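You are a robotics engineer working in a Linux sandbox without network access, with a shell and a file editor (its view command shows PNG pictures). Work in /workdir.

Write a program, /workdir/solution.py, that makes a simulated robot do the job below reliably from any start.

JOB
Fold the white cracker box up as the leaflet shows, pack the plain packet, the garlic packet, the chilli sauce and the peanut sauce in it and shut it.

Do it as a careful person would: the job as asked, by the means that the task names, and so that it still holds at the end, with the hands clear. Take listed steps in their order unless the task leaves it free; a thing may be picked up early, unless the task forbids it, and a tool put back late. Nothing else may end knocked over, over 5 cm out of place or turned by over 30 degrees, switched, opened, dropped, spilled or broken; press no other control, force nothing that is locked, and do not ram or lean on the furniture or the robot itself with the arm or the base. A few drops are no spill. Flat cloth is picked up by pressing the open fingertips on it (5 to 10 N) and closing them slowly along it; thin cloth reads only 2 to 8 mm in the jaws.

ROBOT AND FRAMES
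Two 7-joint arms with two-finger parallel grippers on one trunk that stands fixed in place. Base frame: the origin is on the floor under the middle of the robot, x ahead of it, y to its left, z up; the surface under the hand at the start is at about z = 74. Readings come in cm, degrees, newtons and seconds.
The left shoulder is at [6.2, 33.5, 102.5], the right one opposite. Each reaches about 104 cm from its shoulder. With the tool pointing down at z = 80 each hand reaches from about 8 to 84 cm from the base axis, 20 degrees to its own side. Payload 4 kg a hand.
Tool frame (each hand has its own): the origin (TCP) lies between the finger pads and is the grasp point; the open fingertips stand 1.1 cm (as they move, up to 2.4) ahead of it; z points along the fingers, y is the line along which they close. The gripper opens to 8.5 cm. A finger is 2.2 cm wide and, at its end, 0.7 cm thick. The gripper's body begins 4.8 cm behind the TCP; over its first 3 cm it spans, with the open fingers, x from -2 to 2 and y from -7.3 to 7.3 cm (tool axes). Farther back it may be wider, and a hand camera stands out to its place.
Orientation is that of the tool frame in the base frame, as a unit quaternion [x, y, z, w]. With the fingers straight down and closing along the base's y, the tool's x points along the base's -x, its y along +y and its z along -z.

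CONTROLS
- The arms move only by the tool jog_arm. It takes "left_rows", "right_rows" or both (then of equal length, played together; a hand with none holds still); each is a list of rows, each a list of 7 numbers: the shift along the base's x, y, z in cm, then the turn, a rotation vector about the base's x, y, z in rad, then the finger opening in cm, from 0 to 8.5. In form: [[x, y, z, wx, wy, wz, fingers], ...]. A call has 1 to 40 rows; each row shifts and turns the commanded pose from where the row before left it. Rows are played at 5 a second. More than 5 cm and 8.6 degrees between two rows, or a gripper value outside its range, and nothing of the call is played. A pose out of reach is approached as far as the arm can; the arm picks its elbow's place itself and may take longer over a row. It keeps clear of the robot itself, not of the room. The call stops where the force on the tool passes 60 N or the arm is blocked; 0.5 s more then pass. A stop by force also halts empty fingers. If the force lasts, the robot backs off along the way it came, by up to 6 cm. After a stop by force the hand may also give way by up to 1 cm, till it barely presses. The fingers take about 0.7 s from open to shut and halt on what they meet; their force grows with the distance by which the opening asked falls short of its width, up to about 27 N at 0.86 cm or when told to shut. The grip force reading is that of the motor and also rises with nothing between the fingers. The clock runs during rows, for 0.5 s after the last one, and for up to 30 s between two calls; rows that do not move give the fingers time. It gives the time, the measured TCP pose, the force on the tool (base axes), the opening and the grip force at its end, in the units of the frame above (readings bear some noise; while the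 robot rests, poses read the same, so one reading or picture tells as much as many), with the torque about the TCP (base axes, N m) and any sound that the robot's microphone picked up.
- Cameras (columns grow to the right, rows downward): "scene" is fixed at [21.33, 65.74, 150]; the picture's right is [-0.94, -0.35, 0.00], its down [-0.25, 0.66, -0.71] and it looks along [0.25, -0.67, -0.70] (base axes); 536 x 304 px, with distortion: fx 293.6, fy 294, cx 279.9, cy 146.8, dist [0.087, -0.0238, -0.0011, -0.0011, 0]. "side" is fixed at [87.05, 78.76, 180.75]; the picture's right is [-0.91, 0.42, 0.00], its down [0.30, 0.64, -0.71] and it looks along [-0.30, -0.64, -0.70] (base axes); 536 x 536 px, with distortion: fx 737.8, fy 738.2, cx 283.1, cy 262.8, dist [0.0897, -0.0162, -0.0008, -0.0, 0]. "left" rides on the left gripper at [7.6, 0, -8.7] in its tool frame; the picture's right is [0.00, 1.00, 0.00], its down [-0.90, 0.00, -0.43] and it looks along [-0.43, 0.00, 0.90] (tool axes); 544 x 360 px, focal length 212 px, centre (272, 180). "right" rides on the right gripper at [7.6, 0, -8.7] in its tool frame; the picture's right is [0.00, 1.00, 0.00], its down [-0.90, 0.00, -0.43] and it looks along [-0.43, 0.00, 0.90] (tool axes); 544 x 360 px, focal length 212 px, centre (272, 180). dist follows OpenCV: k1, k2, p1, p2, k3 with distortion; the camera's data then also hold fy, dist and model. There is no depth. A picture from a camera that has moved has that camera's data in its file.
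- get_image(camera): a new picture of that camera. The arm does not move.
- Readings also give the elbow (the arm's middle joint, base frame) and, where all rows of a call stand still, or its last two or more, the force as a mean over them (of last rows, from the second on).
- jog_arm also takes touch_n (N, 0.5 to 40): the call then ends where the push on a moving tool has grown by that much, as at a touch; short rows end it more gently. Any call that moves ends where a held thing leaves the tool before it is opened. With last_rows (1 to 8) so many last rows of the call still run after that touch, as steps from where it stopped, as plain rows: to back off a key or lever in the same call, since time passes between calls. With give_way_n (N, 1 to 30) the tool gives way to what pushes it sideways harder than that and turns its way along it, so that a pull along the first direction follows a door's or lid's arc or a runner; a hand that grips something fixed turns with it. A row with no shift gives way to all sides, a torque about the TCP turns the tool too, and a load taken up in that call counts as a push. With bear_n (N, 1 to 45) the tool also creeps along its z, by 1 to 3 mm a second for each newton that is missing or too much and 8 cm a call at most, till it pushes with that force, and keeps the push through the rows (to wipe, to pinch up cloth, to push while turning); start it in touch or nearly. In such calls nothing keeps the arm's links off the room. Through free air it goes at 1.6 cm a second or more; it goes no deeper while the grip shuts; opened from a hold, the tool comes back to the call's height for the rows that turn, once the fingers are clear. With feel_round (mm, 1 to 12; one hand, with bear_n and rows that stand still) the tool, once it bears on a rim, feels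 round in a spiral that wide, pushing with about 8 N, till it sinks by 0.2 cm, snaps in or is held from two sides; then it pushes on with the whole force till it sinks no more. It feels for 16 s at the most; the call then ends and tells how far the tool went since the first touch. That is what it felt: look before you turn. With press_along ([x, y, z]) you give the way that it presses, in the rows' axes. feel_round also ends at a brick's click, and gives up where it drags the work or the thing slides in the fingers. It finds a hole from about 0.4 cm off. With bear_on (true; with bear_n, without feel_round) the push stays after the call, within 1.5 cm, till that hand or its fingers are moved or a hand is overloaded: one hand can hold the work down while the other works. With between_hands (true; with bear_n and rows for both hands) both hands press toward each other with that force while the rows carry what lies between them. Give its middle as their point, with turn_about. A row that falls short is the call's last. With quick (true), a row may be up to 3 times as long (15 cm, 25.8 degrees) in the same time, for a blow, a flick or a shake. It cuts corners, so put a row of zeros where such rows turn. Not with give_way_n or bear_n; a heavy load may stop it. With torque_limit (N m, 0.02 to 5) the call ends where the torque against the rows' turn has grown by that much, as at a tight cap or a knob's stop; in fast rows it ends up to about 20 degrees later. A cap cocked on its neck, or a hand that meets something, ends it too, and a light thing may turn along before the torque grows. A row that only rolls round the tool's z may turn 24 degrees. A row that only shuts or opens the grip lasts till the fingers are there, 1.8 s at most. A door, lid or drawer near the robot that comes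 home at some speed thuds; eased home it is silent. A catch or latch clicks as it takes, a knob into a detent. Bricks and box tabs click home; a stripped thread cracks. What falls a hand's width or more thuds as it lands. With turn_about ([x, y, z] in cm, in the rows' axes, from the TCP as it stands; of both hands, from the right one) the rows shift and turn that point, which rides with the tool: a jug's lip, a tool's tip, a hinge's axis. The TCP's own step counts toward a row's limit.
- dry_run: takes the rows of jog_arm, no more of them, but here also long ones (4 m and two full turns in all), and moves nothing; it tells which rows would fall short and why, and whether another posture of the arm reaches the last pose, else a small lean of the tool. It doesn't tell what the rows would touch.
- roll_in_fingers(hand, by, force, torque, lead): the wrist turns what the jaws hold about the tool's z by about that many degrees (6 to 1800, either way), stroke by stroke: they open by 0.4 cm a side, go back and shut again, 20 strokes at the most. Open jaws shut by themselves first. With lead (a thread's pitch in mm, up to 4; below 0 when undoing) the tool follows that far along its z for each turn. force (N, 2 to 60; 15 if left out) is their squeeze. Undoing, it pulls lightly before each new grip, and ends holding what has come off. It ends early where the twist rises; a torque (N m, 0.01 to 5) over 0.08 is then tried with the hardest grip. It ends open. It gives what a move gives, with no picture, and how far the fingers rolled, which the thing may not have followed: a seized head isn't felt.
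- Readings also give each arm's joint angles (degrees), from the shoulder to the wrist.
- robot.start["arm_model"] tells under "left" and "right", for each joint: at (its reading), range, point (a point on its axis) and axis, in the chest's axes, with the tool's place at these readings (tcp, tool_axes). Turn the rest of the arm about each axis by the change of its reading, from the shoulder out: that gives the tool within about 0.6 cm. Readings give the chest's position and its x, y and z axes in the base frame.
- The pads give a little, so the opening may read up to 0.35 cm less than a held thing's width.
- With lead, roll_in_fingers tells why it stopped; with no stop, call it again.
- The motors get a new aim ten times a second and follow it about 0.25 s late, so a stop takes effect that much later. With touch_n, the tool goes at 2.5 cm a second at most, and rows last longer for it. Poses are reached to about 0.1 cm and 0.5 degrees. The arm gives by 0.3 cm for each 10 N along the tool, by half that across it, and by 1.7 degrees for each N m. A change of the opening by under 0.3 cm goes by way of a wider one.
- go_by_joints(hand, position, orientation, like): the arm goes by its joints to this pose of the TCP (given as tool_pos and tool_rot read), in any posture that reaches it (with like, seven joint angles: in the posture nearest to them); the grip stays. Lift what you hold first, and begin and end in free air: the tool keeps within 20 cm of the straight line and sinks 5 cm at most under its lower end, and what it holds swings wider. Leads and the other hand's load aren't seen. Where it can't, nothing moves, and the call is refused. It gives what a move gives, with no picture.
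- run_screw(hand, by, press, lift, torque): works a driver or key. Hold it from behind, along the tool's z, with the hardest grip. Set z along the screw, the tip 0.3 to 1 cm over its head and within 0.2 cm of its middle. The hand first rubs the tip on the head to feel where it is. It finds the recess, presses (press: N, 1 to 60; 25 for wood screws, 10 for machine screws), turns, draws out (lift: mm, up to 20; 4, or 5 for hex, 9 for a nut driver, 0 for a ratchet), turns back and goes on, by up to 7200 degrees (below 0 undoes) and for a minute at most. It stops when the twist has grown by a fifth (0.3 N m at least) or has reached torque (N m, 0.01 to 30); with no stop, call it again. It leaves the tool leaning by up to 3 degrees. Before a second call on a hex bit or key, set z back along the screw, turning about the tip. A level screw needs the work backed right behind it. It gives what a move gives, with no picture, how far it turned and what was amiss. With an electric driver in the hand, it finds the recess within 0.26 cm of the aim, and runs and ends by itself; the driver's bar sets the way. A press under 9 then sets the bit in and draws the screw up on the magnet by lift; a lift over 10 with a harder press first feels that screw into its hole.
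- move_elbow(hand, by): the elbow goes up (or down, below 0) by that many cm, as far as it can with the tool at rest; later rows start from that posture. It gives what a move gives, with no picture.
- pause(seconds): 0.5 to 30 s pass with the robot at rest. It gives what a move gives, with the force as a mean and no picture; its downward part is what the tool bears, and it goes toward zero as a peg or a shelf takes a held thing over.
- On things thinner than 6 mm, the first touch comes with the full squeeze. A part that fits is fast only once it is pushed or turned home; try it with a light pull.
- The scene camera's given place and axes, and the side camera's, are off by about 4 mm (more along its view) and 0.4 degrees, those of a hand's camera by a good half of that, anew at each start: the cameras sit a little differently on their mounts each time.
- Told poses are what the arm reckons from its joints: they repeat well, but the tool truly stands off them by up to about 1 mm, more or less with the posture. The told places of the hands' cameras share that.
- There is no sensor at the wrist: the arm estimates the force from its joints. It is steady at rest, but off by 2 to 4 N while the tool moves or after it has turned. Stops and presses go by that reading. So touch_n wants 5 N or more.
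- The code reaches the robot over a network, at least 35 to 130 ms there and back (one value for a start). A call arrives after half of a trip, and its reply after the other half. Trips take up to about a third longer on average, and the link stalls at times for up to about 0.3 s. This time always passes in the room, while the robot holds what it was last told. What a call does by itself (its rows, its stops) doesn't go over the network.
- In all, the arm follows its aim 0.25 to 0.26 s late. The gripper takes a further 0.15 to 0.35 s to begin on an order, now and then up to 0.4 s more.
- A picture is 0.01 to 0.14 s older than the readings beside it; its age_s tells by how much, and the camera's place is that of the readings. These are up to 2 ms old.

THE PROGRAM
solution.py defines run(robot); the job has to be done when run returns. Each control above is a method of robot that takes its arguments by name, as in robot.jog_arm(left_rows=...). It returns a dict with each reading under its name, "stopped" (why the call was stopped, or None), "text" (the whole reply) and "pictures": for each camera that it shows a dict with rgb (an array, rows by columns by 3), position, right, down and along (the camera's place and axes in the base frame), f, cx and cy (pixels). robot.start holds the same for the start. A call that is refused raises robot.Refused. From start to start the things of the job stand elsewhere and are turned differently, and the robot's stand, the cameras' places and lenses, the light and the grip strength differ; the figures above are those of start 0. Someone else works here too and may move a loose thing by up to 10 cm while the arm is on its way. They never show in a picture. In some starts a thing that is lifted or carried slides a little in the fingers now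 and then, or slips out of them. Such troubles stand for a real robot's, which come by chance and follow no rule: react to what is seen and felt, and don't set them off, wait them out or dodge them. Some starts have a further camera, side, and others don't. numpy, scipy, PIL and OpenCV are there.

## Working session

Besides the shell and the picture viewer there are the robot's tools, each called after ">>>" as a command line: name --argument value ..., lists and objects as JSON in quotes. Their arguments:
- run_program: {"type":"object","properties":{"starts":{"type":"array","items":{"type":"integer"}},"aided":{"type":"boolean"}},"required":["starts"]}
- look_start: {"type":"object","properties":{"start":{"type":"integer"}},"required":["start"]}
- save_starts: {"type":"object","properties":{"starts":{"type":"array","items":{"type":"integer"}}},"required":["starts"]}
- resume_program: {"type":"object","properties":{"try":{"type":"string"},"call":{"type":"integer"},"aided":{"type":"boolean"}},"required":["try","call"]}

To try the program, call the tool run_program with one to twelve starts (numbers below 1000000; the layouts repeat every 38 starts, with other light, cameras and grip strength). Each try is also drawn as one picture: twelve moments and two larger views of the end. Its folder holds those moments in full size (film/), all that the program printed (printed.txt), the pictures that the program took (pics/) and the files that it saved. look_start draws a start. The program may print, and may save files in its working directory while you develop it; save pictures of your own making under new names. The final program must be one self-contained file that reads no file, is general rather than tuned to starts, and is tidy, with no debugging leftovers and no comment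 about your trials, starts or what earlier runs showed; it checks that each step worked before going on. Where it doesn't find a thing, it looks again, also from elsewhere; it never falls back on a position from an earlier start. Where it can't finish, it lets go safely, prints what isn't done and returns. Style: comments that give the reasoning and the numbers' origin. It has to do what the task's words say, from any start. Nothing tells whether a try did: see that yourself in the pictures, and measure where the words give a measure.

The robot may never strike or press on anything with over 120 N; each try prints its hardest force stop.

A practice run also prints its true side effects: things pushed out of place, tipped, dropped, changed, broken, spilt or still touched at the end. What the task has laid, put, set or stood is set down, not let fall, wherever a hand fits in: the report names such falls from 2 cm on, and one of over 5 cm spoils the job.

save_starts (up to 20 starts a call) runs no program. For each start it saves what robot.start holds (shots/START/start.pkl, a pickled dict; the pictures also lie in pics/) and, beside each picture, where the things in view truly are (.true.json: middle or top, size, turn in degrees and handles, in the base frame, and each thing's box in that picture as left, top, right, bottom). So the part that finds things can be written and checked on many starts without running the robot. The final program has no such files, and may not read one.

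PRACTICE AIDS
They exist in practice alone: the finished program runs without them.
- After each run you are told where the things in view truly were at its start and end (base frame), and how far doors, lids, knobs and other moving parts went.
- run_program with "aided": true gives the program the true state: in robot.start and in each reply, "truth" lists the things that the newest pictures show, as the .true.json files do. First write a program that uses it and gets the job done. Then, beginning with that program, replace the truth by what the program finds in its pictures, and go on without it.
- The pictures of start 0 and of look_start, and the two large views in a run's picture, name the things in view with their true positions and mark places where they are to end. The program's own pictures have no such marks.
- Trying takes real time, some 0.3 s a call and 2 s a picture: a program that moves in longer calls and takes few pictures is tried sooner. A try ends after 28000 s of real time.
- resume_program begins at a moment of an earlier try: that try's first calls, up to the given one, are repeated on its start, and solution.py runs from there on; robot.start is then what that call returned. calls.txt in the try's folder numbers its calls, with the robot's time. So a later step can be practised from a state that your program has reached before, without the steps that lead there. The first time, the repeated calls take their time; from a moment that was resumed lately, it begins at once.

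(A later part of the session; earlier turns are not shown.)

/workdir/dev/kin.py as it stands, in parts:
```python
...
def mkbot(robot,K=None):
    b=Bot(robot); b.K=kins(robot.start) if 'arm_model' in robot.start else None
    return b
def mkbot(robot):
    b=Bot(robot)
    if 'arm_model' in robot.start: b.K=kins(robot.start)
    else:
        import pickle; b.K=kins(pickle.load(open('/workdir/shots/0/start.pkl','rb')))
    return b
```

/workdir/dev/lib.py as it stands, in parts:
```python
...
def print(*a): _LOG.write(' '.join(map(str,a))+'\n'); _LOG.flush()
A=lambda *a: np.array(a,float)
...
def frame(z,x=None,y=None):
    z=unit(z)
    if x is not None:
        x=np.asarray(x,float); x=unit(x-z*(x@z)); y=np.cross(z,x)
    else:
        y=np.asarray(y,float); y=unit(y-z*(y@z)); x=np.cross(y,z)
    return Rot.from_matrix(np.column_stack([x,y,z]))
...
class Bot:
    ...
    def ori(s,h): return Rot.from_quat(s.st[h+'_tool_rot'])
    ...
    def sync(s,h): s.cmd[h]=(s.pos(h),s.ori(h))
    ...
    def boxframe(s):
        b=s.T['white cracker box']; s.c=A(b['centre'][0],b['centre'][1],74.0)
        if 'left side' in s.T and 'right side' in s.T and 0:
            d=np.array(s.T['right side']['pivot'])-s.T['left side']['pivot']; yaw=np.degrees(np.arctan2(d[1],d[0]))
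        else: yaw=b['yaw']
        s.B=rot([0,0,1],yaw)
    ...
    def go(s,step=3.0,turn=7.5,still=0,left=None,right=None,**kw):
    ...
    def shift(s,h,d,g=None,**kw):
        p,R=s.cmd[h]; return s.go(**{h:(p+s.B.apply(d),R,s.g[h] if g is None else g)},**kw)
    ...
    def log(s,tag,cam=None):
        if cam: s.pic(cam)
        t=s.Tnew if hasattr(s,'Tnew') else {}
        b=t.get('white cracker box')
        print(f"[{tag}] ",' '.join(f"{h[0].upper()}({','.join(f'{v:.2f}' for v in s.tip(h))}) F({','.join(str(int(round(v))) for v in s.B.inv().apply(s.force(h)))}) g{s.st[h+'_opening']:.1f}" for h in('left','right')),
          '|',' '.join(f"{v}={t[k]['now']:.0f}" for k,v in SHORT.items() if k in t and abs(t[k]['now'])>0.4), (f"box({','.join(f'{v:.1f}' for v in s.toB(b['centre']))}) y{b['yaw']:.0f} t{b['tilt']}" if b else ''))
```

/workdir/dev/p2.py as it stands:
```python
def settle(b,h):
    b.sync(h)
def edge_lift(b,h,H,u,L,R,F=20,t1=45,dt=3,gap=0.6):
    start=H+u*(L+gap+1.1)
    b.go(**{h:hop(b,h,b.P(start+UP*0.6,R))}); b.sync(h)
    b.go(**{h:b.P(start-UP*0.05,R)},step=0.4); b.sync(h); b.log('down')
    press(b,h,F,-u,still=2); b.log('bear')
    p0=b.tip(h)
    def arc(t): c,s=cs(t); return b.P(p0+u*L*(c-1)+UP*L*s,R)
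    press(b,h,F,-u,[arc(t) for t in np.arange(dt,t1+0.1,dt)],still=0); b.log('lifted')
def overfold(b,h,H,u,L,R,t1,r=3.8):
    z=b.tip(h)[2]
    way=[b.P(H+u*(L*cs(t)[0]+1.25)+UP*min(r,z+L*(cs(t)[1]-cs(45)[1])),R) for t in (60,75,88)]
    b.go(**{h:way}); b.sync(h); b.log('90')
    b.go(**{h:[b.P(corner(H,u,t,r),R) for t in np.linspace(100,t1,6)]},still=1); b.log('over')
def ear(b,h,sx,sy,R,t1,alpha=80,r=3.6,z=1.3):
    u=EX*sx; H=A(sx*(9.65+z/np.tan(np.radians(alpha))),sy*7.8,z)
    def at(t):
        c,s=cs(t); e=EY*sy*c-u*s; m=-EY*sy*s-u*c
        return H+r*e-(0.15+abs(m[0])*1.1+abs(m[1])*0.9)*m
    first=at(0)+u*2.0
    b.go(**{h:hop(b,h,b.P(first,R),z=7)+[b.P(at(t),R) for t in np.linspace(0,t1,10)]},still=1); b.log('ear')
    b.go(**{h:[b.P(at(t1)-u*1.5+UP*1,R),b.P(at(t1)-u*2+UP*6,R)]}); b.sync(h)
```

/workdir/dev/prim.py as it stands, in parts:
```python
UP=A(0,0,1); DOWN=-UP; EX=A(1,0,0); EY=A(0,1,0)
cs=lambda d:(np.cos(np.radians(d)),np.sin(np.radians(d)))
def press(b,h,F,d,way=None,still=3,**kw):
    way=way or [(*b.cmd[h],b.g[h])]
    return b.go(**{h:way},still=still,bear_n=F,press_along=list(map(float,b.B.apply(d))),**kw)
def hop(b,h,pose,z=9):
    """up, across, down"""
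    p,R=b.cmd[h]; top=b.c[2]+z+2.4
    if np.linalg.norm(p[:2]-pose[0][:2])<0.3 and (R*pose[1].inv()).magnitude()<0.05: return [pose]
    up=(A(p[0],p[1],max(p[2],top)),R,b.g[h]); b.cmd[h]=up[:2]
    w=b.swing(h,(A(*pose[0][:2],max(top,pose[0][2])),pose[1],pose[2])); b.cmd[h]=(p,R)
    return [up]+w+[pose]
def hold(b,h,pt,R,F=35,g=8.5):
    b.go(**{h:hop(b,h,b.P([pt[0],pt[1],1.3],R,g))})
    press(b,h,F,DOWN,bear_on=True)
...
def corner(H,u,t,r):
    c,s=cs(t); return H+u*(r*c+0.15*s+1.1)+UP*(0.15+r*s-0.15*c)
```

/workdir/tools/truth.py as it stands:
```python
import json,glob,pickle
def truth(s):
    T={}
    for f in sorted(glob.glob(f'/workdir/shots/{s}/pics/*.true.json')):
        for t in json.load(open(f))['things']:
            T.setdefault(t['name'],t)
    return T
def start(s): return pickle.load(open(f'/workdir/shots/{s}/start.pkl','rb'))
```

>>> run_program --starts '[0]' --aided true

```text
start 0: the program ran to its end; ended at 67 s after 40 calls; force stops 2, the hardest at 60 N; side effects: none; picture: runs/015_start0/film.png
truly, at the start (base frame, cm): white cracker box middle [42.6, 1.0, 74.1], turned 7.0 degrees; plain packet middle [37.1, -39.3, 75.7], turned -35.0 degrees; white cracker box inside top [42.6, 1.2, 74.3], turned 7.0 degrees; garlic packet middle [51.4, -29.9, 75.7], turned 180.0 degrees; chilli sauce middle [38.8, -28.4, 75.7], turned 44.0 degrees; peanut sauce middle [59.7, -17.4, 75.7], turned 169.0 degrees; white cracker box left side middle [30.6, -0.6, 74.1], turned to -0.0 degrees (shut 90.0, open 0.0); white cracker box back wall middle [41.2, 11.5, 74.1], turned to -0.0 degrees (shut 90.0, open 0.0); white cracker box left back ear middle [29.3, 9.9, 74.1], turned to 0.0 degrees (shut 90.0, open 0.0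); white cracker box front wall middle [44.0, -9.5, 74.1], turned to -0.0 degrees (shut 90.0, open 0.0); white cracker box left front ear middle [32.0, -11.2, 74.1], turned to -0.0 degrees (shut 90.0, open 0.0); white cracker box wall top middle [44.3, -12.2, 74.1], turned to -0.0 degrees (shut 90.0, open 0.0); white cracker box right side middle [54.6, 2.5, 74.1], turned to 0.0 degrees (shut 90.0, open 0.0); white cracker box lid middle [39.9, 21.4, 74.1], turned to -0.0 degrees (shut 90.0, open 0.0); white cracker box right back ear middle [53.2, 13.0, 74.1], turned to 0.0 degrees (shut 90.0, open 0.0); white cracker box left lid wing middle [28.9, 20.3, 74.1], turned to 0.0 degrees (shut 90.0, open 0.0)
truly, at the end (base frame, cm): white cracker box middle [46.6, 1.6, 74.1], turned 5.0 degrees; plain packet middle [37.1, -39.3, 75.7], turned -35.0 degrees; white cracker box inside top [46.6, 1.8, 74.3], turned 5.0 degrees; garlic packet middle [51.4, -29.9, 75.7], turned 180.0 degrees; chilli sauce middle [38.8, -28.4, 75.7], turned 44.0 degrees; peanut sauce middle [59.7, -17.4, 75.7], turned 169.0 degrees; white cracker box left side middle [34.6, 0.6, 74.2], turned to 0.1 degrees (shut 90.0, open 0.0); white cracker box front wall middle [47.5, -8.9, 74.2], turned to 0.6 degrees (shut 90.0, open 0.0); white cracker box wall top middle [47.7, -11.7, 74.2], turned to -0.0 degrees (shut 90.0, open 0.0); white cracker box left front ear middle [35.5, -10.1, 74.2], turned to 0.8 degrees (shut 90.0, open 0.0); white cracker box inner wall middle [48.0, -14.3, 74.2], turned to -0.0 degrees (shut 90.0, open 0.0); white cracker box right side middle [58.6, 2.7, 74.2], turned to 0.5 degrees (shut 90.0, open 0.0); white cracker box left back ear middle [33.7, 11.1, 74.2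], turned to 1.2 degrees (shut 90.0, open 0.0); white cracker box right front ear middle [59.5, -8.1, 74.2], turned to 0.4 degrees (shut 90.0, open 0.0); white cracker box back wall middle [45.7, 12.1, 74.2], turned to 0.1 degrees (shut 90.0, open 0.0); white cracker box right back ear middle [57.7, 13.1, 74.2], turned to 0.5 degrees (shut 90.0, open 0.0)
truly, parts that move: white cracker box left side turns from 90 (shut) to 0 (open) degrees: -0 at the start, -0 to 1 on the way, 0.1 at the end; white cracker box back wall turns from 90 (shut) to 0 (open) degrees: -0 at the start, -0 to 0.1 on the way, 0.1 at the end; white cracker box left back ear turns from 90 (shut) to 0 (open) degrees: 0 at the start, 0 to 1.2 on the way, 1.2 at the end; white cracker box front wall turns from 90 (shut) to 0 (open) degrees: -0 at the start, -0 to 1 on the way, 0.6 at the end; white cracker box left front ear turns from 90 (shut) to 0 (open) degrees: -0 at the start, -0 to 0.9 on the way, 0.8 at the end; white cracker box wall top turns from 90 (shut) to 0 (open) degrees: -0 at the start, -0 to -0 on the way, -0 at the end; white cracker box right side turns from 90 (shut) to 0 (open) degrees: 0 at the start, 0 to 0.5 on the way, 0.5 at the end; white cracker box lid turns from 90 (shut) to 0 (open) degrees: -0 at the start, -0 to -0 on the way, -0 at the end
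```

```bash
cd /workdir; ./lg
```

```text
runs/015_start0
01:31:17
byj right [ -5.  21.  -0. 102. -31.  68. -63.] [-5.7, 20.5, -0.2, 101.7, -30.8, 67.6, -63.1] None
[hold lean]  L(9.98,10.00,14.01) F(0,1,0) g0.0 R(0.02,-4.44,0.76) F(-1,-1,36) g5.5 |  box(0.0,0.0,0.1) y7 t0
[drag]  L(9.97,10.00,14.01) F(0,1,0) g0.0 R(0.14,-4.42,0.78) F(-7,-3,40) g5.6 |  box(0.0,0.0,0.1) y7 t0
[drag]  L(9.97,9.96,14.03) F(0,1,0) g0.0 R(0.21,-4.41,0.71) F(-12,-4,41) g5.7 |  box(0.0,0.0,0.1) y7 t0
[drag]  L(9.97,9.96,14.03) F(0,0,-1) g0.0 R(0.83,-4.33,0.71) F(-10,-1,38) g5.6 | FW=0 box(0.3,0.1,0.1) y8 t0
  stopped: stopped in row 1 (right hand): the held thing left the tool; the commanded pose is now the
[hold lean]  L(9.75,9.74,14.01) F(0,1,-1) g0.0 R(0.12,-4.51,0.76) F(-1,-2,36) g5.4 | FW=0 box(0.0,0.0,0.1) y8 t0
[down]  L(-16.05,2.98,-0.10) F(0,1,0) g0.0 R(0.13,-4.49,0.75) F(-2,-3,40) g5.5 | FW=0 box(0.0,0.0,0.1) y8 t0
[bear 10]  L(-15.42,3.06,-0.06) F(-8,1,1) g0.0 R(0.16,-4.48,0.75) F(0,-2,40) g5.5 | FW=0 box(0.1,-0.0,0.1) y8 t0
[bear 15]  L(-15.19,3.21,-0.09) F(-15,3,2) g0.0 R(0.30,-4.49,0.76) F(0,-1,38) g5.5 | FW=0 box(0.3,0.1,0.1) y7 t0
[bear 20]  L(-14.61,3.34,-0.07) F(-17,5,1) g0.0 R(0.56,-4.48,0.75) F(1,-1,40) g5.6 | FW=1 box(0.8,-0.0,0.1) y6 t0
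[bear 25]  L(-13.76,3.41,-0.13) F(-22,5,3) g0.0 R(0.98,-4.54,0.67) F(4,-1,40) g5.6 | LFE=1 FW=1 box(1.6,-0.1,0.1) y5 t0
[bear 30]  L(-13.76,3.42,-0.12) F(-30,5,6) g0.0 R(0.98,-4.54,0.67) F(4,-1,39) g5.6 | LFE=1 FW=1 box(1.6,-0.1,0.1) y5 t0
  !short left 1.8 2.5 
[off]  L(-13.95,2.87,0.95) F(-1,1,-1) g0.0 R(0.98,-4.55,0.67) F(5,0,40) g5.7 | LS=1 LFE=1 FW=1 box(1.6,-0.1,0.1) y5 t0
  stopped: stopped in row 1 (right hand): the held thing left the tool; the commanded pose is now the
[off]  L(-13.92,2.88,0.92) F(-1,0,-1) g0.0 R(-0.07,-4.55,1.35) F(2,2,0) g5.0 | LS=1 LFE=1 FW=1 box(1.3,-0.2,0.1) y5 t0
[hold vert]  L(-15.37,2.26,0.93) F(0,0,-1) g0.0 R(0.17,-4.48,0.24) F(-3,-3,25) g5.3 | LS=1 LFE=1 FW=1 box(0.0,0.0,0.1) y5 t0
[drag]  L(-15.39,2.25,0.95) F(0,1,-1) g0.0 R(0.32,-4.48,0.19) F(-10,-5,41) g5.6 | LS=1 LFE=1 FW=1 box(0.0,0.0,0.1) y5 t0
  stopped: stopped in row 3 (right hand): the force on the tool passed its limit at 60 N (the reading
[drag]  L(-15.34,2.26,0.92) F(0,1,-1) g0.0 R(0.71,-4.43,0.29) F(1,0,5) g5.1 | LS=1 LFE=1 FW=1 box(0.2,0.1,0.1) y5 t0
[drag]  L(-15.38,2.25,0.94) F(0,1,-1) g0.0 R(1.11,-4.37,0.14) F(-5,-6,35) g5.6 | LS=1 LFE=1 FW=1 box(0.4,0.2,0.1) y5 t0
  stopped: stopped in row 1 (right hand): the held thing left the tool; the commanded pose is now the
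[hold vert]  L(-15.79,2.10,0.93) F(0,0,-1) g0.0 R(0.08,-4.41,0.25) F(-3,-2,26) g5.3 | LS=1 LFE=1 FW=1 box(0.0,0.0,0.1) y5 t0
  !short left 9.1 2.7 
[down]  L(-15.92,-2.91,0.00) F(-1,1,0) g0.0 R(0.14,-4.42,0.21) F(-4,-4,38) g5.5 | LS=1 LFE=1 FW=1 box(0.0,0.0,0.1) y5 t0
[bear 10]  L(-15.53,-2.90,0.01) F(-9,1,0) g0.0 R(0.14,-4.42,0.21) F(-4,-4,39) g5.5 | LFE=1 FW=1 box(0.0,0.0,0.1) y5 t0
[bear 15]  L(-15.16,-2.87,0.01) F(-13,2,2) g0.0 R(0.35,-4.35,0.17) F(-4,-4,40) g5.6 | LFE=1 LBE=0 RBE=0 FW=1 box(0.4,0.1,0.1) y5 t0
[bear 20]  L(-14.63,-2.82,0.02) F(-17,3,4) g0.0 R(0.74,-4.26,0.14) F(1,-2,38) g5.7 | LFE=1 LBE=0 RBE=0 FW=1 box(0.9,0.1,0.1) y5 t0
[bear 25]  L(-14.08,-2.82,0.03) F(-22,2,5) g0.0 R(1.15,-4.24,0.09) F(4,-2,38) g5.7 | RS=0 LFE=1 LBE=1 RBE=0 FW=1 box(1.4,0.2,0.1) y5 t0
  stopped: stopped in row 2 (right hand): the force on the tool passed its limit at 60 N (the reading
[bear 30]  L(-14.03,-2.84,0.04) F(0,0,-1) g0.0 R(1.31,-4.30,0.20) F(0,1,5) g5.1 | RS=0 LFE=1 LBE=1 RBE=0 FW=1 box(1.9,0.1,0.1) y5 t0
[off]  L(-15.96,-2.77,1.01) F(1,1,-1) g0.0 R(1.33,-4.29,0.20) F(1,1,6) g5.1 | RS=0 LFE=1 LBE=1 RBE=0 FW=1 box(1.9,0.1,0.1) y5 t0
[off]  L(-15.96,-2.79,1.00) F(0,0,-1) g0.0 R(1.26,-4.26,2.94) F(1,1,0) g5.0 | RS=0 LFE=1 LBE=1 RBE=0 FW=1 box(1.9,0.1,0.1) y5 t0
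```

```bash
cd /workdir; for d in runs/00[5-9]* runs/01[0-3]*; do echo == $d; grep -n "8\.5\|g=" $d/solution.py | sed -n '6,20p' | cut -c1-160 | tail -4; done; cat runs/013_start7/log.txt | cut -c1-170
```

```text
== runs/005_start0
== runs/006_start0
54:            p,R,g=q,Q,f
73:    def shift(s,h,d,g=None,**kw):
== runs/007_start0
56:            p,R,g=q,Q,f
75:    def shift(s,h,d,g=None,**kw):
91:    b.shift('left',[0,0,0],still=5,bear_n=20,press_along=[0,0,-1],bear_on=True); b.log('L bear')
92:    b.shift('right',[0,0,0],still=5,bear_n=7,press_along=list(b.B.apply([-1,0,0]))); b.log('R bear','side')
== runs/008_start0
75:    def shift(s,h,d,g=None,**kw):
90:    b.shift('left',[0,0,0],still=5,bear_n=25,press_along=[0,0,-1],bear_on=True); b.log('L bear')
93:        b.shift('right',[0,0,0],still=3,bear_n=4,press_along=[0,0,-1]); b.log(name+' down')
94:        b.shift('right',[0,0,0],still=5,bear_n=F,press_along=list(b.B.apply([-1,0,0]))); b.log(' bear','right')
== runs/009_start0
75:    def shift(s,h,d,g=None,**kw):
90:    b.shift('left',[0,0,0],still=5,bear_n=25,press_along=[0,0,-1],bear_on=True); b.log('L bear')
91:    b.shift('right',[0,0,0],still=3,bear_n=6,press_along=[0,0,-1]); b.log(' down')
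92:    b.shift('right',[0,0,0],still=5,bear_n=10,press_along=list(b.B.apply([-1,0,0]))); b.log(' bear')
== runs/010_start0
130:Bot.swing=_swing; Bot.byj=_byj
142:    b.shift('left',[0,0,0],still=5,bear_n=25,press_along=[0,0,-1],bear_on=True); b.log('L bear')
143:    b.shift('right',[0,0,0],still=3,bear_n=6,press_along=[0,0,-1]); b.log(' down')
144:    b.shift('right',[0,0,0],still=5,bear_n=10,press_along=list(b.B.apply([-1,0,0]))); b.log(' bear')
== runs/011_start0
130:Bot.swing=_swing; Bot.byj=_byj
146:    b.shift('left',[0,0,0],still=5,bear_n=30,press_along=[0,0,-1],bear_on=True); b.log('L bear')
147:    b.shift('right',[0,0,0],still=5,bear_n=6,press_along=[0,0,-1]); b.log(' down')
149:    b.shift('right',[0,0,0],still=6,bear_n=14,press_along=inward); b.log(' bear','right')
== runs/012_start0
130:Bot.swing=_swing; Bot.byj=_byj
142:    b.shift('left',[0,0,0],still=5,bear_n=30,press_along=[0,0,-1],bear_on=True); b.log('L bear')
148:        b.shift('right',[0,0,0],still=5,bear_n=6,press_along=[0,0,-1]); b.log(' down')
149:        b.shift('right',[0,0,0],still=6,bear_n=F,press_along=inward); b.log(' bear')
== runs/013_start7
139:    return b.go(**{h:way},still=still,bear_n=F,press_along=list(map(float,b.B.apply(d))),**kw)
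147:def hold(b,h,pt,R,F=35,g=8.5):
150:def lift(b,h,H,u,L,R,F,t0,t1,dt=3,gap=0.6,log=False):
170:        lift(b,'right',H,u,4.85,R,F,0,42,log=3)
byj right [ 0. 19. -0. 83.  0. 77. -0.] [-0.5, 19.3, -1.2, 83.3, 0.4, 77.3, -0.8] None
[hold]  L(0.79,5.44,0.72) F(-8,7,32) g8.6 R(4.93,-27.99,29.36) F(-2,-1,-3) g8.5 |  box(0.0,0.0,0.1) y0 t0
  stopped: stopped in row 5 (right hand): the force on the tool changed by as much as was asked; the 
[down]  L(0.81,5.42,0.71) F(-11,9,38) g8.6 R(16.05,-3.51,-0.11) F(0,0,3) g0.0 |  box(0.1,0.0,0.1) y0 t0
[bear]  L(0.82,5.35,0.73) F(-11,8,38) g8.6 R(15.48,-3.66,0.13) F(14,-1,0) g0.0 | RS=3 box(0.0,-0.1,0.1) y0 t0
[arc 15.0]  L(0.78,5.29,0.71) F(-12,7,39) g8.6 R(15.04,-3.87,1.55) F(17,-3,0) g0.0 | RS=20 BW=0 LID=-0 box(-0.1,-0.1,0.1) y0 t0
[arc 30.0]  L(0.77,5.28,0.71) F(-13,7,40) g8.6 R(14.35,-3.83,2.82) F(15,-7,6) g0.0 | RS=37 BW=0 LID=-0 box(-0.1,-0.1,0.1) y0 t0
[arc 42.0]  L(0.77,5.28,0.71) F(-13,7,39) g8.6 R(13.72,-3.72,3.54) F(13,-6,8) g0.0 | RS=48 BW=0 LID=-0 box(-0.1,-0.1,0.1) y0 t0
  !short right 1.6 1.8 
[off]  L(0.78,5.28,0.71) F(-13,8,40) g8.6 R(15.49,-3.13,3.17) F(0,1,1) g0.0 | RS=20 BW=0 LID=-0 box(-0.1,-0.1,0.1) y0 t0
  stopped: stopped in row 5 (right hand): the force on the tool changed by as much as was asked; the 
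[down]  L(0.80,5.28,0.72) F(-14,7,39) g8.6 R(-16.23,-3.51,-0.04) F(0,-1,1) g0.0 | RS=20 BW=0 LID=-0 box(-0.1,-0.1,0.1) y0 t0
[bear]  L(0.82,5.28,0.72) F(-13,7,38) g8.6 R(-15.67,-3.57,-0.03) F(-5,0,2) g0.0 | RS=20 BW=0 LID=-0 box(-0.1,-0.2,0.1) y0 t0
[arc 15.0]  L(0.95,5.23,0.74) F(-11,7,40) g8.6 R(-15.34,-3.71,0.99) F(-7,-1,-3) g0.0 | LS=10 RS=20 BW=1 LID=-1 box(0.1,-0.2,0.1) y0 t0
[arc 30.0]  L(0.98,5.21,0.74) F(-12,6,40) g8.6 R(-13.53,-3.35,2.62) F(-1,0,0) g0.0 | LS=1 RS=20 BW=1 LID=-1 box(0.1,-0.2,0.1) y0 t0
[arc 42.0]  L(0.98,5.21,0.74) F(-12,6,40) g8.6 R(-12.83,-3.61,3.21) F(-3,-1,1) g0.0 | LS=1 RS=20 BW=1 LID=-1 box(0.1,-0.2,0.1) y0 t0
[off]  L(0.98,5.21,0.74) F(-11,7,39) g8.6 R(-15.79,-3.62,3.66) F(-1,0,0) g0.0 | LS=1 RS=20 BW=1 LID=-1 box(0.1,-0.2,0.1) y0 t0
```

```bash
cd /workdir; cat > dev/e05.py <<'E'
def padlift(b,h,H,u,L,F,ts,g=4.5,tilt=7,flip=1):
    c,s=cs(tilt); R=frame(DOWN*c-u*s,y=u*flip); off=A(0,flip*g/2,0)
    P=lambda p: b.P(p,R,g,off)
    tip=lambda: b.tip(h)+R.apply(off)
    start=H+u*(L+0.6)
    b.go(**{h:hop(b,h,P(start+UP*0.7))}); b.sync(h)
    b.go(**{h:P(start+UP*0.05)},step=0.4); b.sync(h); b.log(f'down {tip()}')
    press(b,h,F,-u,still=4); b.log(f'bear {F} {tip()}')
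    p0=tip(); t0=0
    def arc(t): c,s=cs(t); return P(p0+u*L*(c-1)+UP*L*s)
    for t1 in ts:
        press(b,h,F,-u,[arc(t) for t in np.arange(t0+3,t1+0.1,3)],still=0); b.log(f'arc {t1} {tip()}'); t0=t1
    b.shift(h,u*1.5+UP*0.5); b.sync(h); b.log('off')
def run(robot):
    b=mkbot(robot); b.boxframe()
    RR=frame([0,0.55,-1],x=[0,-1,0]); RV=frame(DOWN,x=[0,-1,0])
    b.byj('right',b.P([0,-22,22],RR))
    hold(b,'right',(0,-4.5),RR,35,g=8.5); b.log('hold','side')
    padlift(b,'left',A(9.65,4,0),EX,4.85,7,(9,18,30,45),flip=-1)
    padlift(b,'left',A(-9.65,4,0),-EX,4.85,11,(9,18,30,45),flip=1)
    for Rh,g in ((RV,0),(RR,0),(RV,8.5)):
        b.shift('right',[0,0,2]); b.shift('right',[0,0,1]); b.boxframe()
        hold(b,'right',(0,-4.5),Rh,15,g=g); b.log('hold')
        press(b,'right',15,DOWN,[(b.cmd['right'][0]+b.B.apply([3,0,0]),b.cmd['right'][1],g)],still=2,step=0.5); b.log('drag')
E
./mk prim.py p2.py e05.py
```

```text
(no output)
```

>>> run_program --starts '[7]' --aided true

```text
start 7: the program ran to its end; ended at 58 s after 35 calls; force stops 0; side effects: order box is still touched; picture: runs/016_start7/film.png
truly, at the start (base frame, cm): white cracker box middle [45.6, -4.6, 74.1], turned 0.0 degrees; plain packet middle [35.3, -30.5, 75.7], turned -83.0 degrees; white cracker box inside top [45.6, -4.4, 74.3], turned 0.0 degrees; garlic packet middle [67.6, -37.6, 75.7], turned 12.0 degrees; chilli sauce middle [47.7, -29.3, 75.7], turned 129.0 degrees; peanut sauce middle [51.8, -37.8, 75.7], turned -55.0 degrees; white cracker box left side middle [33.6, -4.7, 74.1], turned to 0.0 degrees (shut 90.0, open 0.0); white cracker box left back ear middle [33.5, 5.8, 74.1], turned to 0.0 degrees (shut 90.0, open 0.0); white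 cracker box back wall middle [45.6, 6.0, 74.1], turned to -0.0 degrees (shut 90.0, open 0.0); white cracker box left front ear middle [33.7, -15.4, 74.1], turned to -0.0 degrees (shut 90.0, open 0.0); white cracker box front wall middle [45.7, -15.2, 74.1], turned to -0.0 degrees (shut 90.0, open 0.0); white cracker box inner wall middle [45.8, -20.6, 74.1], turned to 0.0 degrees (shut 90.0, open 0.0); white cracker box left lid wing middle [34.4, 16.3, 74.1], turned to 0.0 degrees (shut 90.0, open 0.0); white cracker box wall top middle [45.8, -17.9, 74.1], turned to -0.0 degrees (shut 90.0, open 0.0); white cracker box lid middle [45.5, 16.0, 74.1], turned to 0.0 degrees (shut 90.0, open 0.0); white cracker box right side middle [57.7, -4.5, 74.1], turned to 0.0 degrees (shut 90.0, open 0.0)
truly, at the end (base frame, cm): white cracker box middle [50.6, -3.9, 74.1], turned 3.0 degrees; plain packet middle [35.3, -30.5, 75.7], turned -83.0 degrees; white cracker box inside top [50.5, -3.7, 74.3], turned 3.0 degrees; garlic packet middle [67.6, -37.6, 75.7], turned 12.0 degrees; chilli sauce middle [47.7, -29.3, 75.7], turned 129.0 degrees; peanut sauce middle [51.8, -37.8, 75.7], turned -55.0 degrees; white cracker box front wall middle [51.2, -14.5, 74.2], turned to 0.0 degrees (shut 90.0, open 0.0); white cracker box left side middle [38.5, -4.6, 74.2], turned to 0.3 degrees (shut 90.0, open 0.0); white cracker box wall top middle [51.3, -17.2, 74.2], turned to -0.0 degrees (shut 90.0, open 0.0); white cracker box left back ear middle [37.9, 5.9, 74.2], turned to 0.1 degrees (shut 90.0, open 0.0); white cracker box right side middle [62.6, -3.2, 74.2], turned to 0.2 degrees (shut 90.0, open 0.0); white cracker box inner wall middle [51.5, -19.9, 74.2], turned to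 -0.0 degrees (shut 90.0, open 0.0); white cracker box right front ear middle [63.2, -14.0, 74.2], turned to 0.0 degrees (shut 90.0, open 0.0); white cracker box back wall middle [50.0, 6.6, 74.1], turned to 0.0 degrees (shut 90.0, open 0.0); white cracker box left front ear middle [39.1, -15.3, 74.2], turned to 0.0 degrees (shut 90.0, open 0.0); white cracker box right back ear middle [62.0, 7.3, 74.2], turned to 0.1 degrees (shut 90.0, open 0.0)
truly, parts that move: white cracker box left side turns from 90 (shut) to 0 (open) degrees: 0 at the start, 0 to 0.3 on the way, 0.3 at the end; white cracker box left back ear turns from 90 (shut) to 0 (open) degrees: 0 at the start, 0 to 0.1 on the way, 0.1 at the end; white cracker box back wall turns from 90 (shut) to 0 (open) degrees: -0 at the start, -0 to -0 on the way, 0 at the end; white cracker box left front ear turns from 90 (shut) to 0 (open) degrees: -0 at the start, -0 to -0 on the way, 0 at the end; white cracker box front wall turns from 90 (shut) to 0 (open) degrees: -0 at the start, -0 to -0 on the way, 0 at the end; white cracker box inner wall turns from 90 (shut) to 0 (open) degrees: 0 at the start, 0 to 0 on the way, -0 at the end; white cracker box left lid wing turns from 90 (shut) to 0 (open) degrees: 0 at the start, 0 to 0.1 on the way, 0.1 at the end; white cracker box wall top turns from 90 (shut) to 0 (open) degrees: -0 at the start, -0 to -0 on the way, -0 at the end
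```

```bash
cd /workdir; ./lg
```

```text
runs/016_start7
01:34:13
byj right [-14.  20.  -0. 103. -30.  68. -62.] [-50.8, 0.9, -26.5, 109.7, -29.8, 71.0, -84.5] stopped (right hand): the arm was blocked (forearm on something outside); the commanded pose is now the measured one
[hold]  L(-8.05,3.37,27.15) F(-1,1,0) g8.5 R(0.02,-4.61,0.65) F(-5,-3,32) g8.6 |  box(0.0,0.0,0.1) y0 t0
[down [15.08  4.02  0.03]]  L(12.85,4.02,0.30) F(-5,2,2) g4.5 R(0.04,-4.60,0.65) F(-6,-5,36) g8.6 |  box(0.1,0.0,0.1) y0 t0
[bear 7 [14.29  4.05  0.28]]  L(12.05,4.05,0.55) F(6,2,0) g4.6 R(0.03,-4.57,0.65) F(-7,-4,36) g8.6 | RS=4 box(0.0,0.0,0.1) y1 t0
[arc 9 [14.13  4.11  0.95]]  L(11.90,4.11,1.23) F(8,4,-2) g4.6 R(0.02,-4.55,0.65) F(-7,-5,35) g8.6 | RS=11 box(0.0,0.1,0.1) y1 t0
[arc 18 [13.43  3.96  1.72]]  L(11.19,3.96,2.00) F(-2,1,2) g4.5 R(0.01,-4.55,0.65) F(-7,-5,36) g8.6 |  box(0.0,0.1,0.1) y1 t0
[arc 30 [12.02  4.03  2.58]]  L(9.79,4.03,2.85) F(-2,0,-1) g4.5 R(0.02,-4.55,0.65) F(-6,-5,35) g8.6 |  box(0.0,0.1,0.1) y1 t0
[arc 45 [10.6   4.03  3.78]]  L(8.37,4.03,4.05) F(-4,3,1) g4.5 R(0.01,-4.56,0.65) F(-6,-4,35) g8.6 |  box(0.0,0.1,0.1) y1 t0
[off]  L(9.80,4.01,4.46) F(-4,4,0) g4.5 R(0.01,-4.56,0.65) F(-7,-5,35) g8.6 |  box(0.0,0.1,0.1) y1 t0
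[down [-15.09   3.99   0.08]]  L(-12.86,3.99,0.35) F(-3,2,1) g4.5 R(0.02,-4.55,0.64) F(-7,-4,36) g8.6 |  box(0.0,0.1,0.1) y1 t0
[bear 11 [-14.29   3.96   0.24]]  L(-12.06,3.96,0.51) F(-8,1,5) g4.5 R(0.02,-4.55,0.64) F(-7,-5,35) g8.6 |  box(0.0,0.1,0.1) y1 t0
[arc 9 [-13.77   3.98   0.85]]  L(-11.53,3.98,1.12) F(-7,1,1) g4.5 R(0.03,-4.55,0.64) F(-7,-5,35) g8.6 |  box(0.0,0.1,0.1) y1 t0
[arc 18 [-13.54   3.96   1.78]]  L(-11.31,3.96,2.05) F(-5,2,0) g4.5 R(0.03,-4.55,0.65) F(-7,-5,35) g8.6 |  box(0.0,0.1,0.1) y1 t0
[arc 30 [-12.8    3.97   2.65]]  L(-10.57,3.97,2.92) F(-4,2,0) g4.5 R(0.03,-4.55,0.65) F(-7,-5,35) g8.6 |  box(0.0,0.1,0.1) y1 t0
[arc 45 [-11.95   3.91   3.72]]  L(-9.72,3.91,3.99) F(-6,0,0) g4.5 R(0.03,-4.55,0.65) F(-7,-5,35) g8.6 |  box(0.0,0.1,0.1) y1 t0
[off]  L(-11.23,3.94,4.47) F(-5,1,1) g4.5 R(0.03,-4.55,0.65) F(-7,-5,35) g8.6 |  box(0.0,0.1,0.1) y1 t0
  !short right 1.7 0.3 
[hold]  L(-11.16,4.04,4.43) F(-5,1,1) g4.5 R(0.05,-4.48,0.18) F(-5,-3,16) g0.0 |  box(0.0,0.0,0.1) y1 t0
[drag]  L(-11.15,4.04,4.43) F(-6,1,1) g4.5 R(2.79,-4.28,0.18) F(-9,0,12) g0.0 |  box(1.7,0.1,0.1) y2 t0
[hold]  L(-12.78,4.20,4.43) F(-5,1,1) g4.5 R(0.22,-4.68,0.65) F(-5,-2,16) g0.0 |  box(0.0,0.0,0.1) y2 t0
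[drag]  L(-12.79,4.20,4.43) F(-4,1,0) g4.5 R(2.99,-4.57,0.66) F(-9,-2,16) g0.0 |  box(1.7,0.2,0.1) y3 t0
[hold]  L(-14.42,4.21,4.43) F(-5,2,1) g4.5 R(0.26,-4.62,0.18) F(-5,-3,15) g8.6 |  box(0.0,0.0,0.1) y3 t0
[drag]  L(-14.43,4.21,4.43) F(-5,2,1) g4.5 R(2.98,-4.41,0.17) F(-9,-1,14) g8.6 |  box(1.6,0.1,0.1) y3 t0
```

View /workdir/runs/016_start7/film.png

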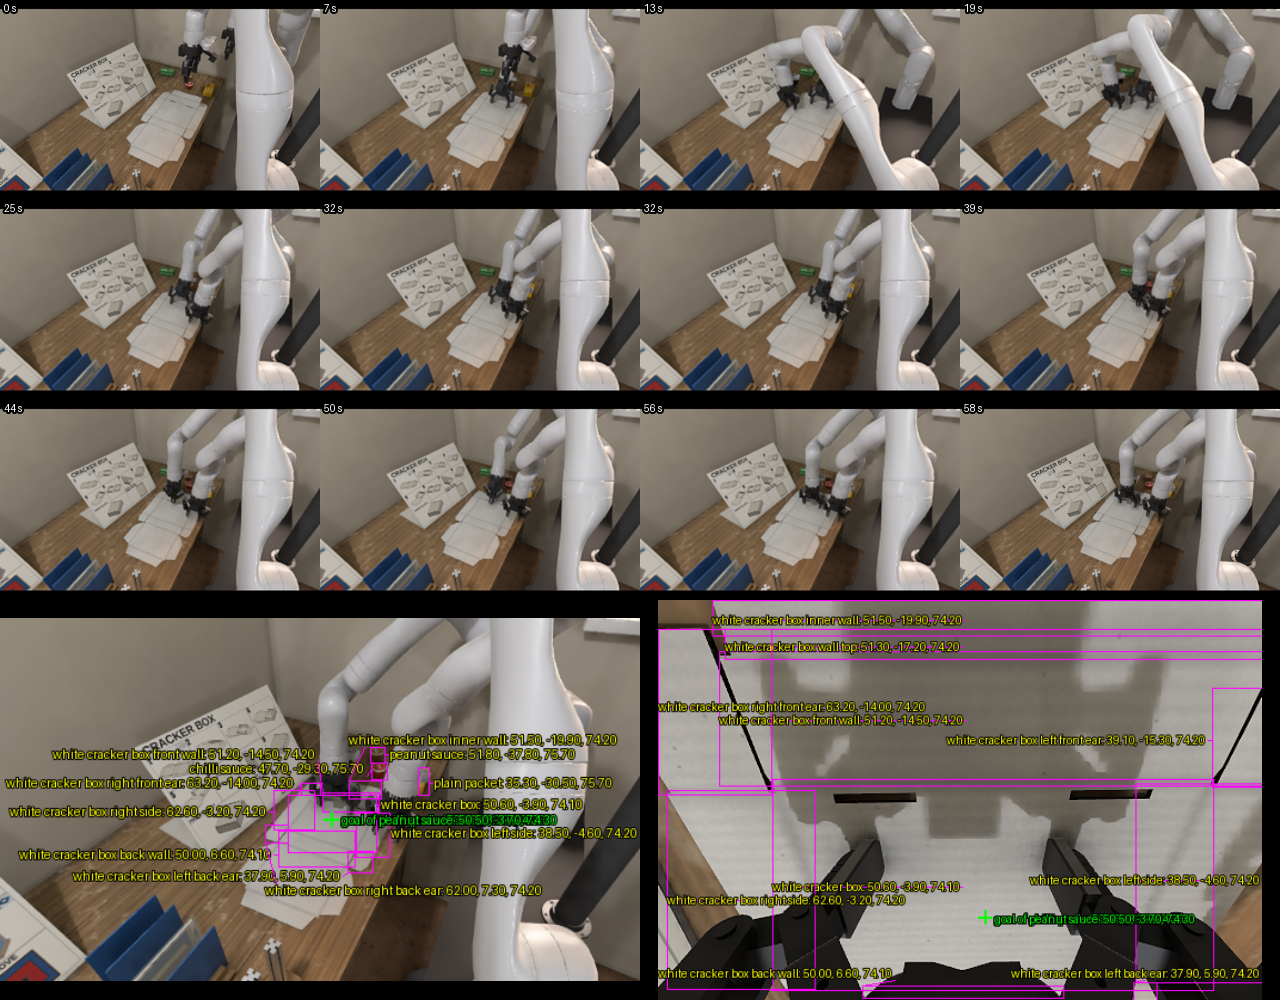

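```bash
cd /workdir; python3 -c "
import sys; sys.path.insert(0,'tools')
from truth import *
import numpy as np
for s in range(38):
    st=start(s); T=truth(s); b=T['white cracker box']
    print(s,'box',b['centre'][:2],b['yaw'],'L',np.round(st['left_tool_pos']).astype(int),np.round(st['left_joint angles']).astype(int),'R',np.round(st['right_tool_pos']).astype(int),np.round(st['right_joint angles']).astype(int))
m=start(0)['arm_model']['right']
for k in m: print(k,m[k])
"
```

```text
0 box [42.6, 1.0] 7.0 L [ 37   3 103] [ 25  20 -26  88   9  74 128] R [ 30 -35 107] [ -97  -28  -54  109  -22   88 -133]
1 box [53.1, 47.2] 47.0 L [ 47  59 103] [  -7   28   40   78  -18   80 -133] R [37  5 97] [ 51  28   0  82   0  69 130]
2 box [60.0, 6.4] -5.0 L [ 38   3 101] [ 38  19  -7  90   2  72 135] R [ 43 -42 100] [  41   29   81  103  -29   75 -133]
3 box [60.6, 1.9] -4.0 L [ 37   3 105] [ 40  18  -5  85   2  77 135] R [ 52 -41  98] [  23   30   52   88  -24   73 -147]
4 box [49.1, -3.8] 10.0 L [ 37  -3 100] [ 44  26  -7  82   3  73 128] R [ 27 -37  99] [ -93  -22  -57  124  -19   69 -135]
5 box [48.6, -0.3] -6.0 L [ 37  -3 105] [ 34  26 -24  74  10  82 123] R [ 30 -35  98] [-106  -31  -67  123  -30   73 -128]
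6 box [47.1, -2.7] 21.0 L [ 38   0 103] [ 31  23 -23  82   9  77 126] R [ 45 -42  98] [  37   31   77  102  -32   73 -132]
7 box [45.6, -4.6] 0.0 L [ 38  -1 102] [ 43  23  -7  82   3  75 130] R [ 29 -35  98] [-107  -32  -63  123  -30   75 -124]
8 box [48.7, 4.9] 19.0 L [ 45   8 104] [ 19  24 -22  79   9  78 140] R [ 49 -36 107] [  37   24   61   84  -21   84 -156]
9 box [47.7, -4.5] -5.0 L [ 37   3 102] [ 25  20 -26  88   9  74 128] R [ 51 -44 105] [  22   29   61   80  -26   86 -142]
10 box [53.8, -13.9] -11.0 L [ 38  -1 103] [ 42  23  -7  82   3  76 131] R [ 27 -37 108] [ -83  -22  -44  111  -16   86 -138]
11 box [50.3, -0.6] -14.0 L [ 46   7 106] [ 23  24 -17  75   7  82 141] R [ 51 -37  97] [  30   29   53   93  -24   70 -151]
12 box [58.5, -13.2] -28.0 L [ 37  -5 102] [ 53  26   5  77  -2  77 132] R [ 28 -36 103] [ -95  -26  -55  118  -21   78 -133]
13 box [52.7, -6.6] -8.0 L [ 38  -2 100] [ 44  25  -7  84   3  71 129] R [ 49 -45 108] [  24   26   64   79  -23   89 -142]
14 box [60.2, -4.0] 3.0 L [38 -1 99] [ 52  24   8  88  -4  69 137] R [ 48 -40 100] [  27   24   53   94  -20   72 -150]
15 box [54.2, -13.2] 24.0 L [ 38   0 105] [ 44  21  -3  80   1  80 133] R [ 30 -35 106] [ -96  -27  -56  110  -23   86 -135]
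16 box [60.7, -2.5] 8.0 L [ 54   8 103] [ 14  36 -29  63  16  85 141] R [ 32 -33  98] [-108  -35  -68  120  -33   76 -127]
17 box [62.5, -0.4] 7.0 L [ 53  10 101] [  9  34 -31  70  17  80 142] R [ 32 -33 103] [-101  -30  -65  113  -27   81 -136]
18 box [42.9, -4.2] -10.0 L [ 37  -4 103] [ 52  25   4  78  -2  77 132] R [ 27 -37 104] [ -84  -21  -49  117  -16   78 -140]
19 box [53.1, -5.3] -15.0 L [ 54   0 107] [ 32  41  -8  42   5  97 143] R [ 31 -34 107] [-100  -30  -56  108  -25   89 -133]
20 box [45.9, -4.9] -5.0 L [ 54   0 108] [ 32  40  -5  42   3  98 145] R [ 27 -37 104] [ -84  -21  -48  116  -16   79 -140]
21 box [45.3, 3.3] 27.0 L [ 38   1 100] [ 42  21  -4  88   2  70 134] R [ 32 -33 100] [-105  -32  -68  116  -30   79 -133]
22 box [58.4, 6.7] -9.0 L [ 45  10 105] [ 16  22 -22  79   8  80 142] R [ 50 -34 107] [  41   26   67   83  -24   87 -155]
23 box [43.7, 5.4] -5.0 L [54  8 98] [ 13  37 -28  71  17  76 141] R [ 53 -37 104] [  30   29   57   81  -24   83 -153]
24 box [53.2, 3.0] 5.0 L [ 45   8 106] [ 20  23 -20  75   8  82 141] R [ 47 -42 106] [  28   20   56   87  -17   81 -151]
25 box [53.5, -5.5] -17.0 L [ 38   0 105] [ 51  20   8  81  -3  79 137] R [ 40 -36 100] [  59   27   92  108  -28   75 -138]
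26 box [50.4, -8.0] -10.0 L [ 46  -6 108] [ 47  36   5  50  -3  95 137] R [ 32 -33 102] [-107  -36  -63  114  -32   86 -128]
27 box [50.1, -0.7] 7.0 L [ 38  -1 105] [ 44  22  -4  79   2  80 132] R [ 46 -42 101] [  38   31   79   96  -30   79 -134]
28 box [47.3, -9.0] -25.0 L [ 54   1 106] [ 27  41 -18  46  11  95 140] R [ 31 -34 107] [-100  -30  -59  108  -25   88 -134]
29 box [58.9, -0.3] 6.0 L [ 54   1 106] [ 26  40 -18  48  12  94 141] R [ 43 -41 102] [  45   28   84  101  -28   78 -135]
30 box [45.7, -0.4] 3.0 L [ 46   6 100] [ 20  28 -23  81  11  74 136] R [ 33 -32 102] [-102  -30  -68  114  -28   80 -136]
31 box [44.4, -3.7] 8.0 L [ 54   4 107] [ 24  37 -17  50  10  94 143] R [ 33 -32 107] [-102  -32  -62  105  -28   91 -136]
32 box [52.8, -9.6] -17.0 L [ 37  -4 102] [ 53  25   6  79  -2  76 133] R [ 32 -33 104] [-103  -32  -62  112  -28   85 -133]
33 box [63.6, -1.2] -4.0 L [ 45   8 106] [ 18  23 -21  77   8  81 140] R [ 51 -39 103] [  31   29   64   86  -26   81 -146]
34 box [63.6, 3.9] -4.0 L [46  2 99] [ 35  29  -3  79   2  72 141] R [ 34 -31 100] [-106  -35  -70  114  -33   81 -134]
35 box [53.0, -10.1] 20.0 L [ 38  -1 102] [ 44  23  -4  82   2  75 132] R [ 39 -38  99] [  58   22   90  111  -24   70 -139]
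36 box [57.2, -1.6] -16.0 L [ 54  -2 107] [ 35  43  -2  38   2  98 143] R [ 55 -42 102] [  25   38   68   77  -35   87 -140]
37 box [49.8, -3.7] 8.0 L [ 38   0 100] [ 44  23  -4  86   2  71 132] R [ 48 -41 104] [  32   25   65   89  -23   81 -146]
at [-96.72, -28.11, -54.08, 109.26, -22.42, 88.3, -133.1]
range [[-175.0, 175.0], [-126.0, 126.0], [-175.0, 175.0], [2.0, 145.0], [-175.0, 175.0], [-117.0, 117.0], [-175.0, 175.0]]
point [[6.0, -33.0, -12.84], [5.47, -32.94, 0.0], [5.99, -23.02, 18.56], [7.58, -12.77, 36.87], [22.26, -27.55, 36.0], [29.51, -35.27, 35.68], [29.52, -35.25, 18.94]]
axis [[0.0, 0.0, 1.0], [0.9931, -0.1171, 0.0], [-0.0552, -0.4679, -0.8821], [0.6663, 0.6407, -0.3815], [-0.6838, 0.7291, 0.0301], [0.7294, 0.6841, -0.0004], [0.0005, 0.0, 1.0]]
slides [False, False, False, False, False, False, False]
tcp [29.51, -35.25, 4.73]
tool_axes [[-1.0, -0.0012, 0.0005], [-0.0012, 1.0, 0.0], [-0.0005, 0.0, -1.0]]
```

```bash
cd /workdir
cat > dev/p2.py <<'E'
def free(b,h,d):
    """leave a contact: the command is ahead of the hand by its spring"""
    b.sync(h); p,R=b.cmd[h]; b.go(**{h:(p+b.B.apply(d),R,b.g[h])}); b.sync(h)
def hold(b,h,pt,R,F=42,g=0):
    b.go(**{h:hop(b,h,b.P([pt[0],pt[1],1.2],R,g))})
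    press(b,h,F,DOWN,bear_on=True)
def brace(b,h,d,F=42):
    p,R=b.cmd[h]; press(b,h,F,DOWN,[(p+b.B.apply(d),R,b.g[h])],still=0,bear_on=True)
def edge_lift(b,h,H,u,L,R,F=21,t1=42,dt=3,gap=0.6):
    start=H+u*(L+gap+1.1)
    b.go(**{h:hop(b,h,b.P(start+UP*0.6,R))}); b.sync(h)
    b.go(**{h:b.P(start-UP*0.05,R)},step=0.4); b.sync(h); b.log('down')
    press(b,h,F,-u,still=5); b.log('bear')
    p0=b.tip(h)
    def arc(t): c,s=cs(t); return b.P(p0+u*L*(c-1)+UP*L*s,R)
    press(b,h,F,-u,[arc(t) for t in np.arange(dt,t1+0.1,dt)],still=0); b.log('lifted')
    free(b,h,u*4.2+UP*1.0); b.log('free')
def overfold(b,h,H,u,L,R,t1,r=3.8,t0=15):
    def side(t): c,s=cs(t); return H+u*(L*c+0.15*s+1.1)+UP*min(r,L*s-1.0+0.15)
    first=side(t0)+u*0.7
    p=b.tip(h)
    way=[b.P(A(first[0],first[1],p[2]),R),b.P(first,R)]
    b.go(**{h:way}); b.sync(h)
    way=[b.P(side(t),R) for t in np.arange(t0+5,91,10)]+[b.P(corner(H,u,t,r),R) for t in np.linspace(100,t1,6)]
    b.go(**{h:way},still=1); b.log('over')
def ear(b,h,sx,sy,R,t1,alpha=80,r=3.6,z=1.3):
    u=EX*sx; H=A(sx*(9.65+z/np.tan(np.radians(alpha))),sy*7.8,z)
    def at(t):
        c,s=cs(t); e=EY*sy*c-u*s; m=-EY*sy*s-u*c
        return H+r*e-(0.15+abs(m[0])*1.1+abs(m[1])*0.9)*m
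    first=at(0)+u*2.0
    b.go(**{h:hop(b,h,b.P(first,R),z=7)+[b.P(at(t),R) for t in np.linspace(0,t1,10)]},still=1); b.log('ear')
    b.go(**{h:[b.P(at(t1)-u*1.5+UP*1,R),b.P(at(t1)-u*2+UP*6,R)]}); b.sync(h)
def ready(b):
    RD=frame(DOWN,x=-EX)
    W=lambda p,R:(A(*p),R,0)
    b.go(left=b.swing('left',W((42,22,100),frame(DOWN,x=-EX))),right=b.swing('right',W((42,-18,100),frame(DOWN,x=-EX))) if 0 else (A(42,-18,100),b.ori('right'),0))
    b.byj('right',W((42,-18,100),frame(DOWN,x=-EY)))
E
cat > dev/e03.py <<'E'
def run(robot):
    b=mkbot(robot); b.boxframe(); ready(b)
    RR=frame([0,0.6,-1],x=[0,-1,0]); RL=frame([0,-0.6,-1],x=[0,1,0])
    hold(b,'right',(0,-3),RR); b.log('hold','side')
    R=frame(DOWN,x=-EX)
    for sx in (1,-1):
        u=EX*sx; brace(b,'right',u*(0.7 if sx>0 else 1.4)); b.log('brace')
        edge_lift(b,'left',A(9.65*sx,0,0),u,4.85,R)
        H=A(9.65*sx,4,0); overfold(b,'left',H,u,4.85,R,143)
        b.go(left=[b.P(corner(H,u,t,4.0)+UP*0.3,R) for t in (125,105)]+[b.P(H+u*1+UP*7,R)]); b.sync('left'); b.log('off')
    brace(b,'right',EX*0.7)
    for sx in (-1,1):
        ear(b,'left',sx,1,R,150); b.log('ear off')
    free(b,'right',UP*4)
    b.go(left=b.swing('left',b.P([0,14,12],RL)),right=hop(b,'right',b.P([0,-14,12],frame(DOWN,x=EX)),z=12))
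    hold(b,'left',(0,3.0),RL,30); b.log('hold','side')
    R=frame(DOWN,x=EX)
    for sx in (-1,1):
        ear(b,'right',sx,-1,R,150); b.log('ear off')
E
./mk prim.py p2.py e03.py
```

```text
(no output)
```

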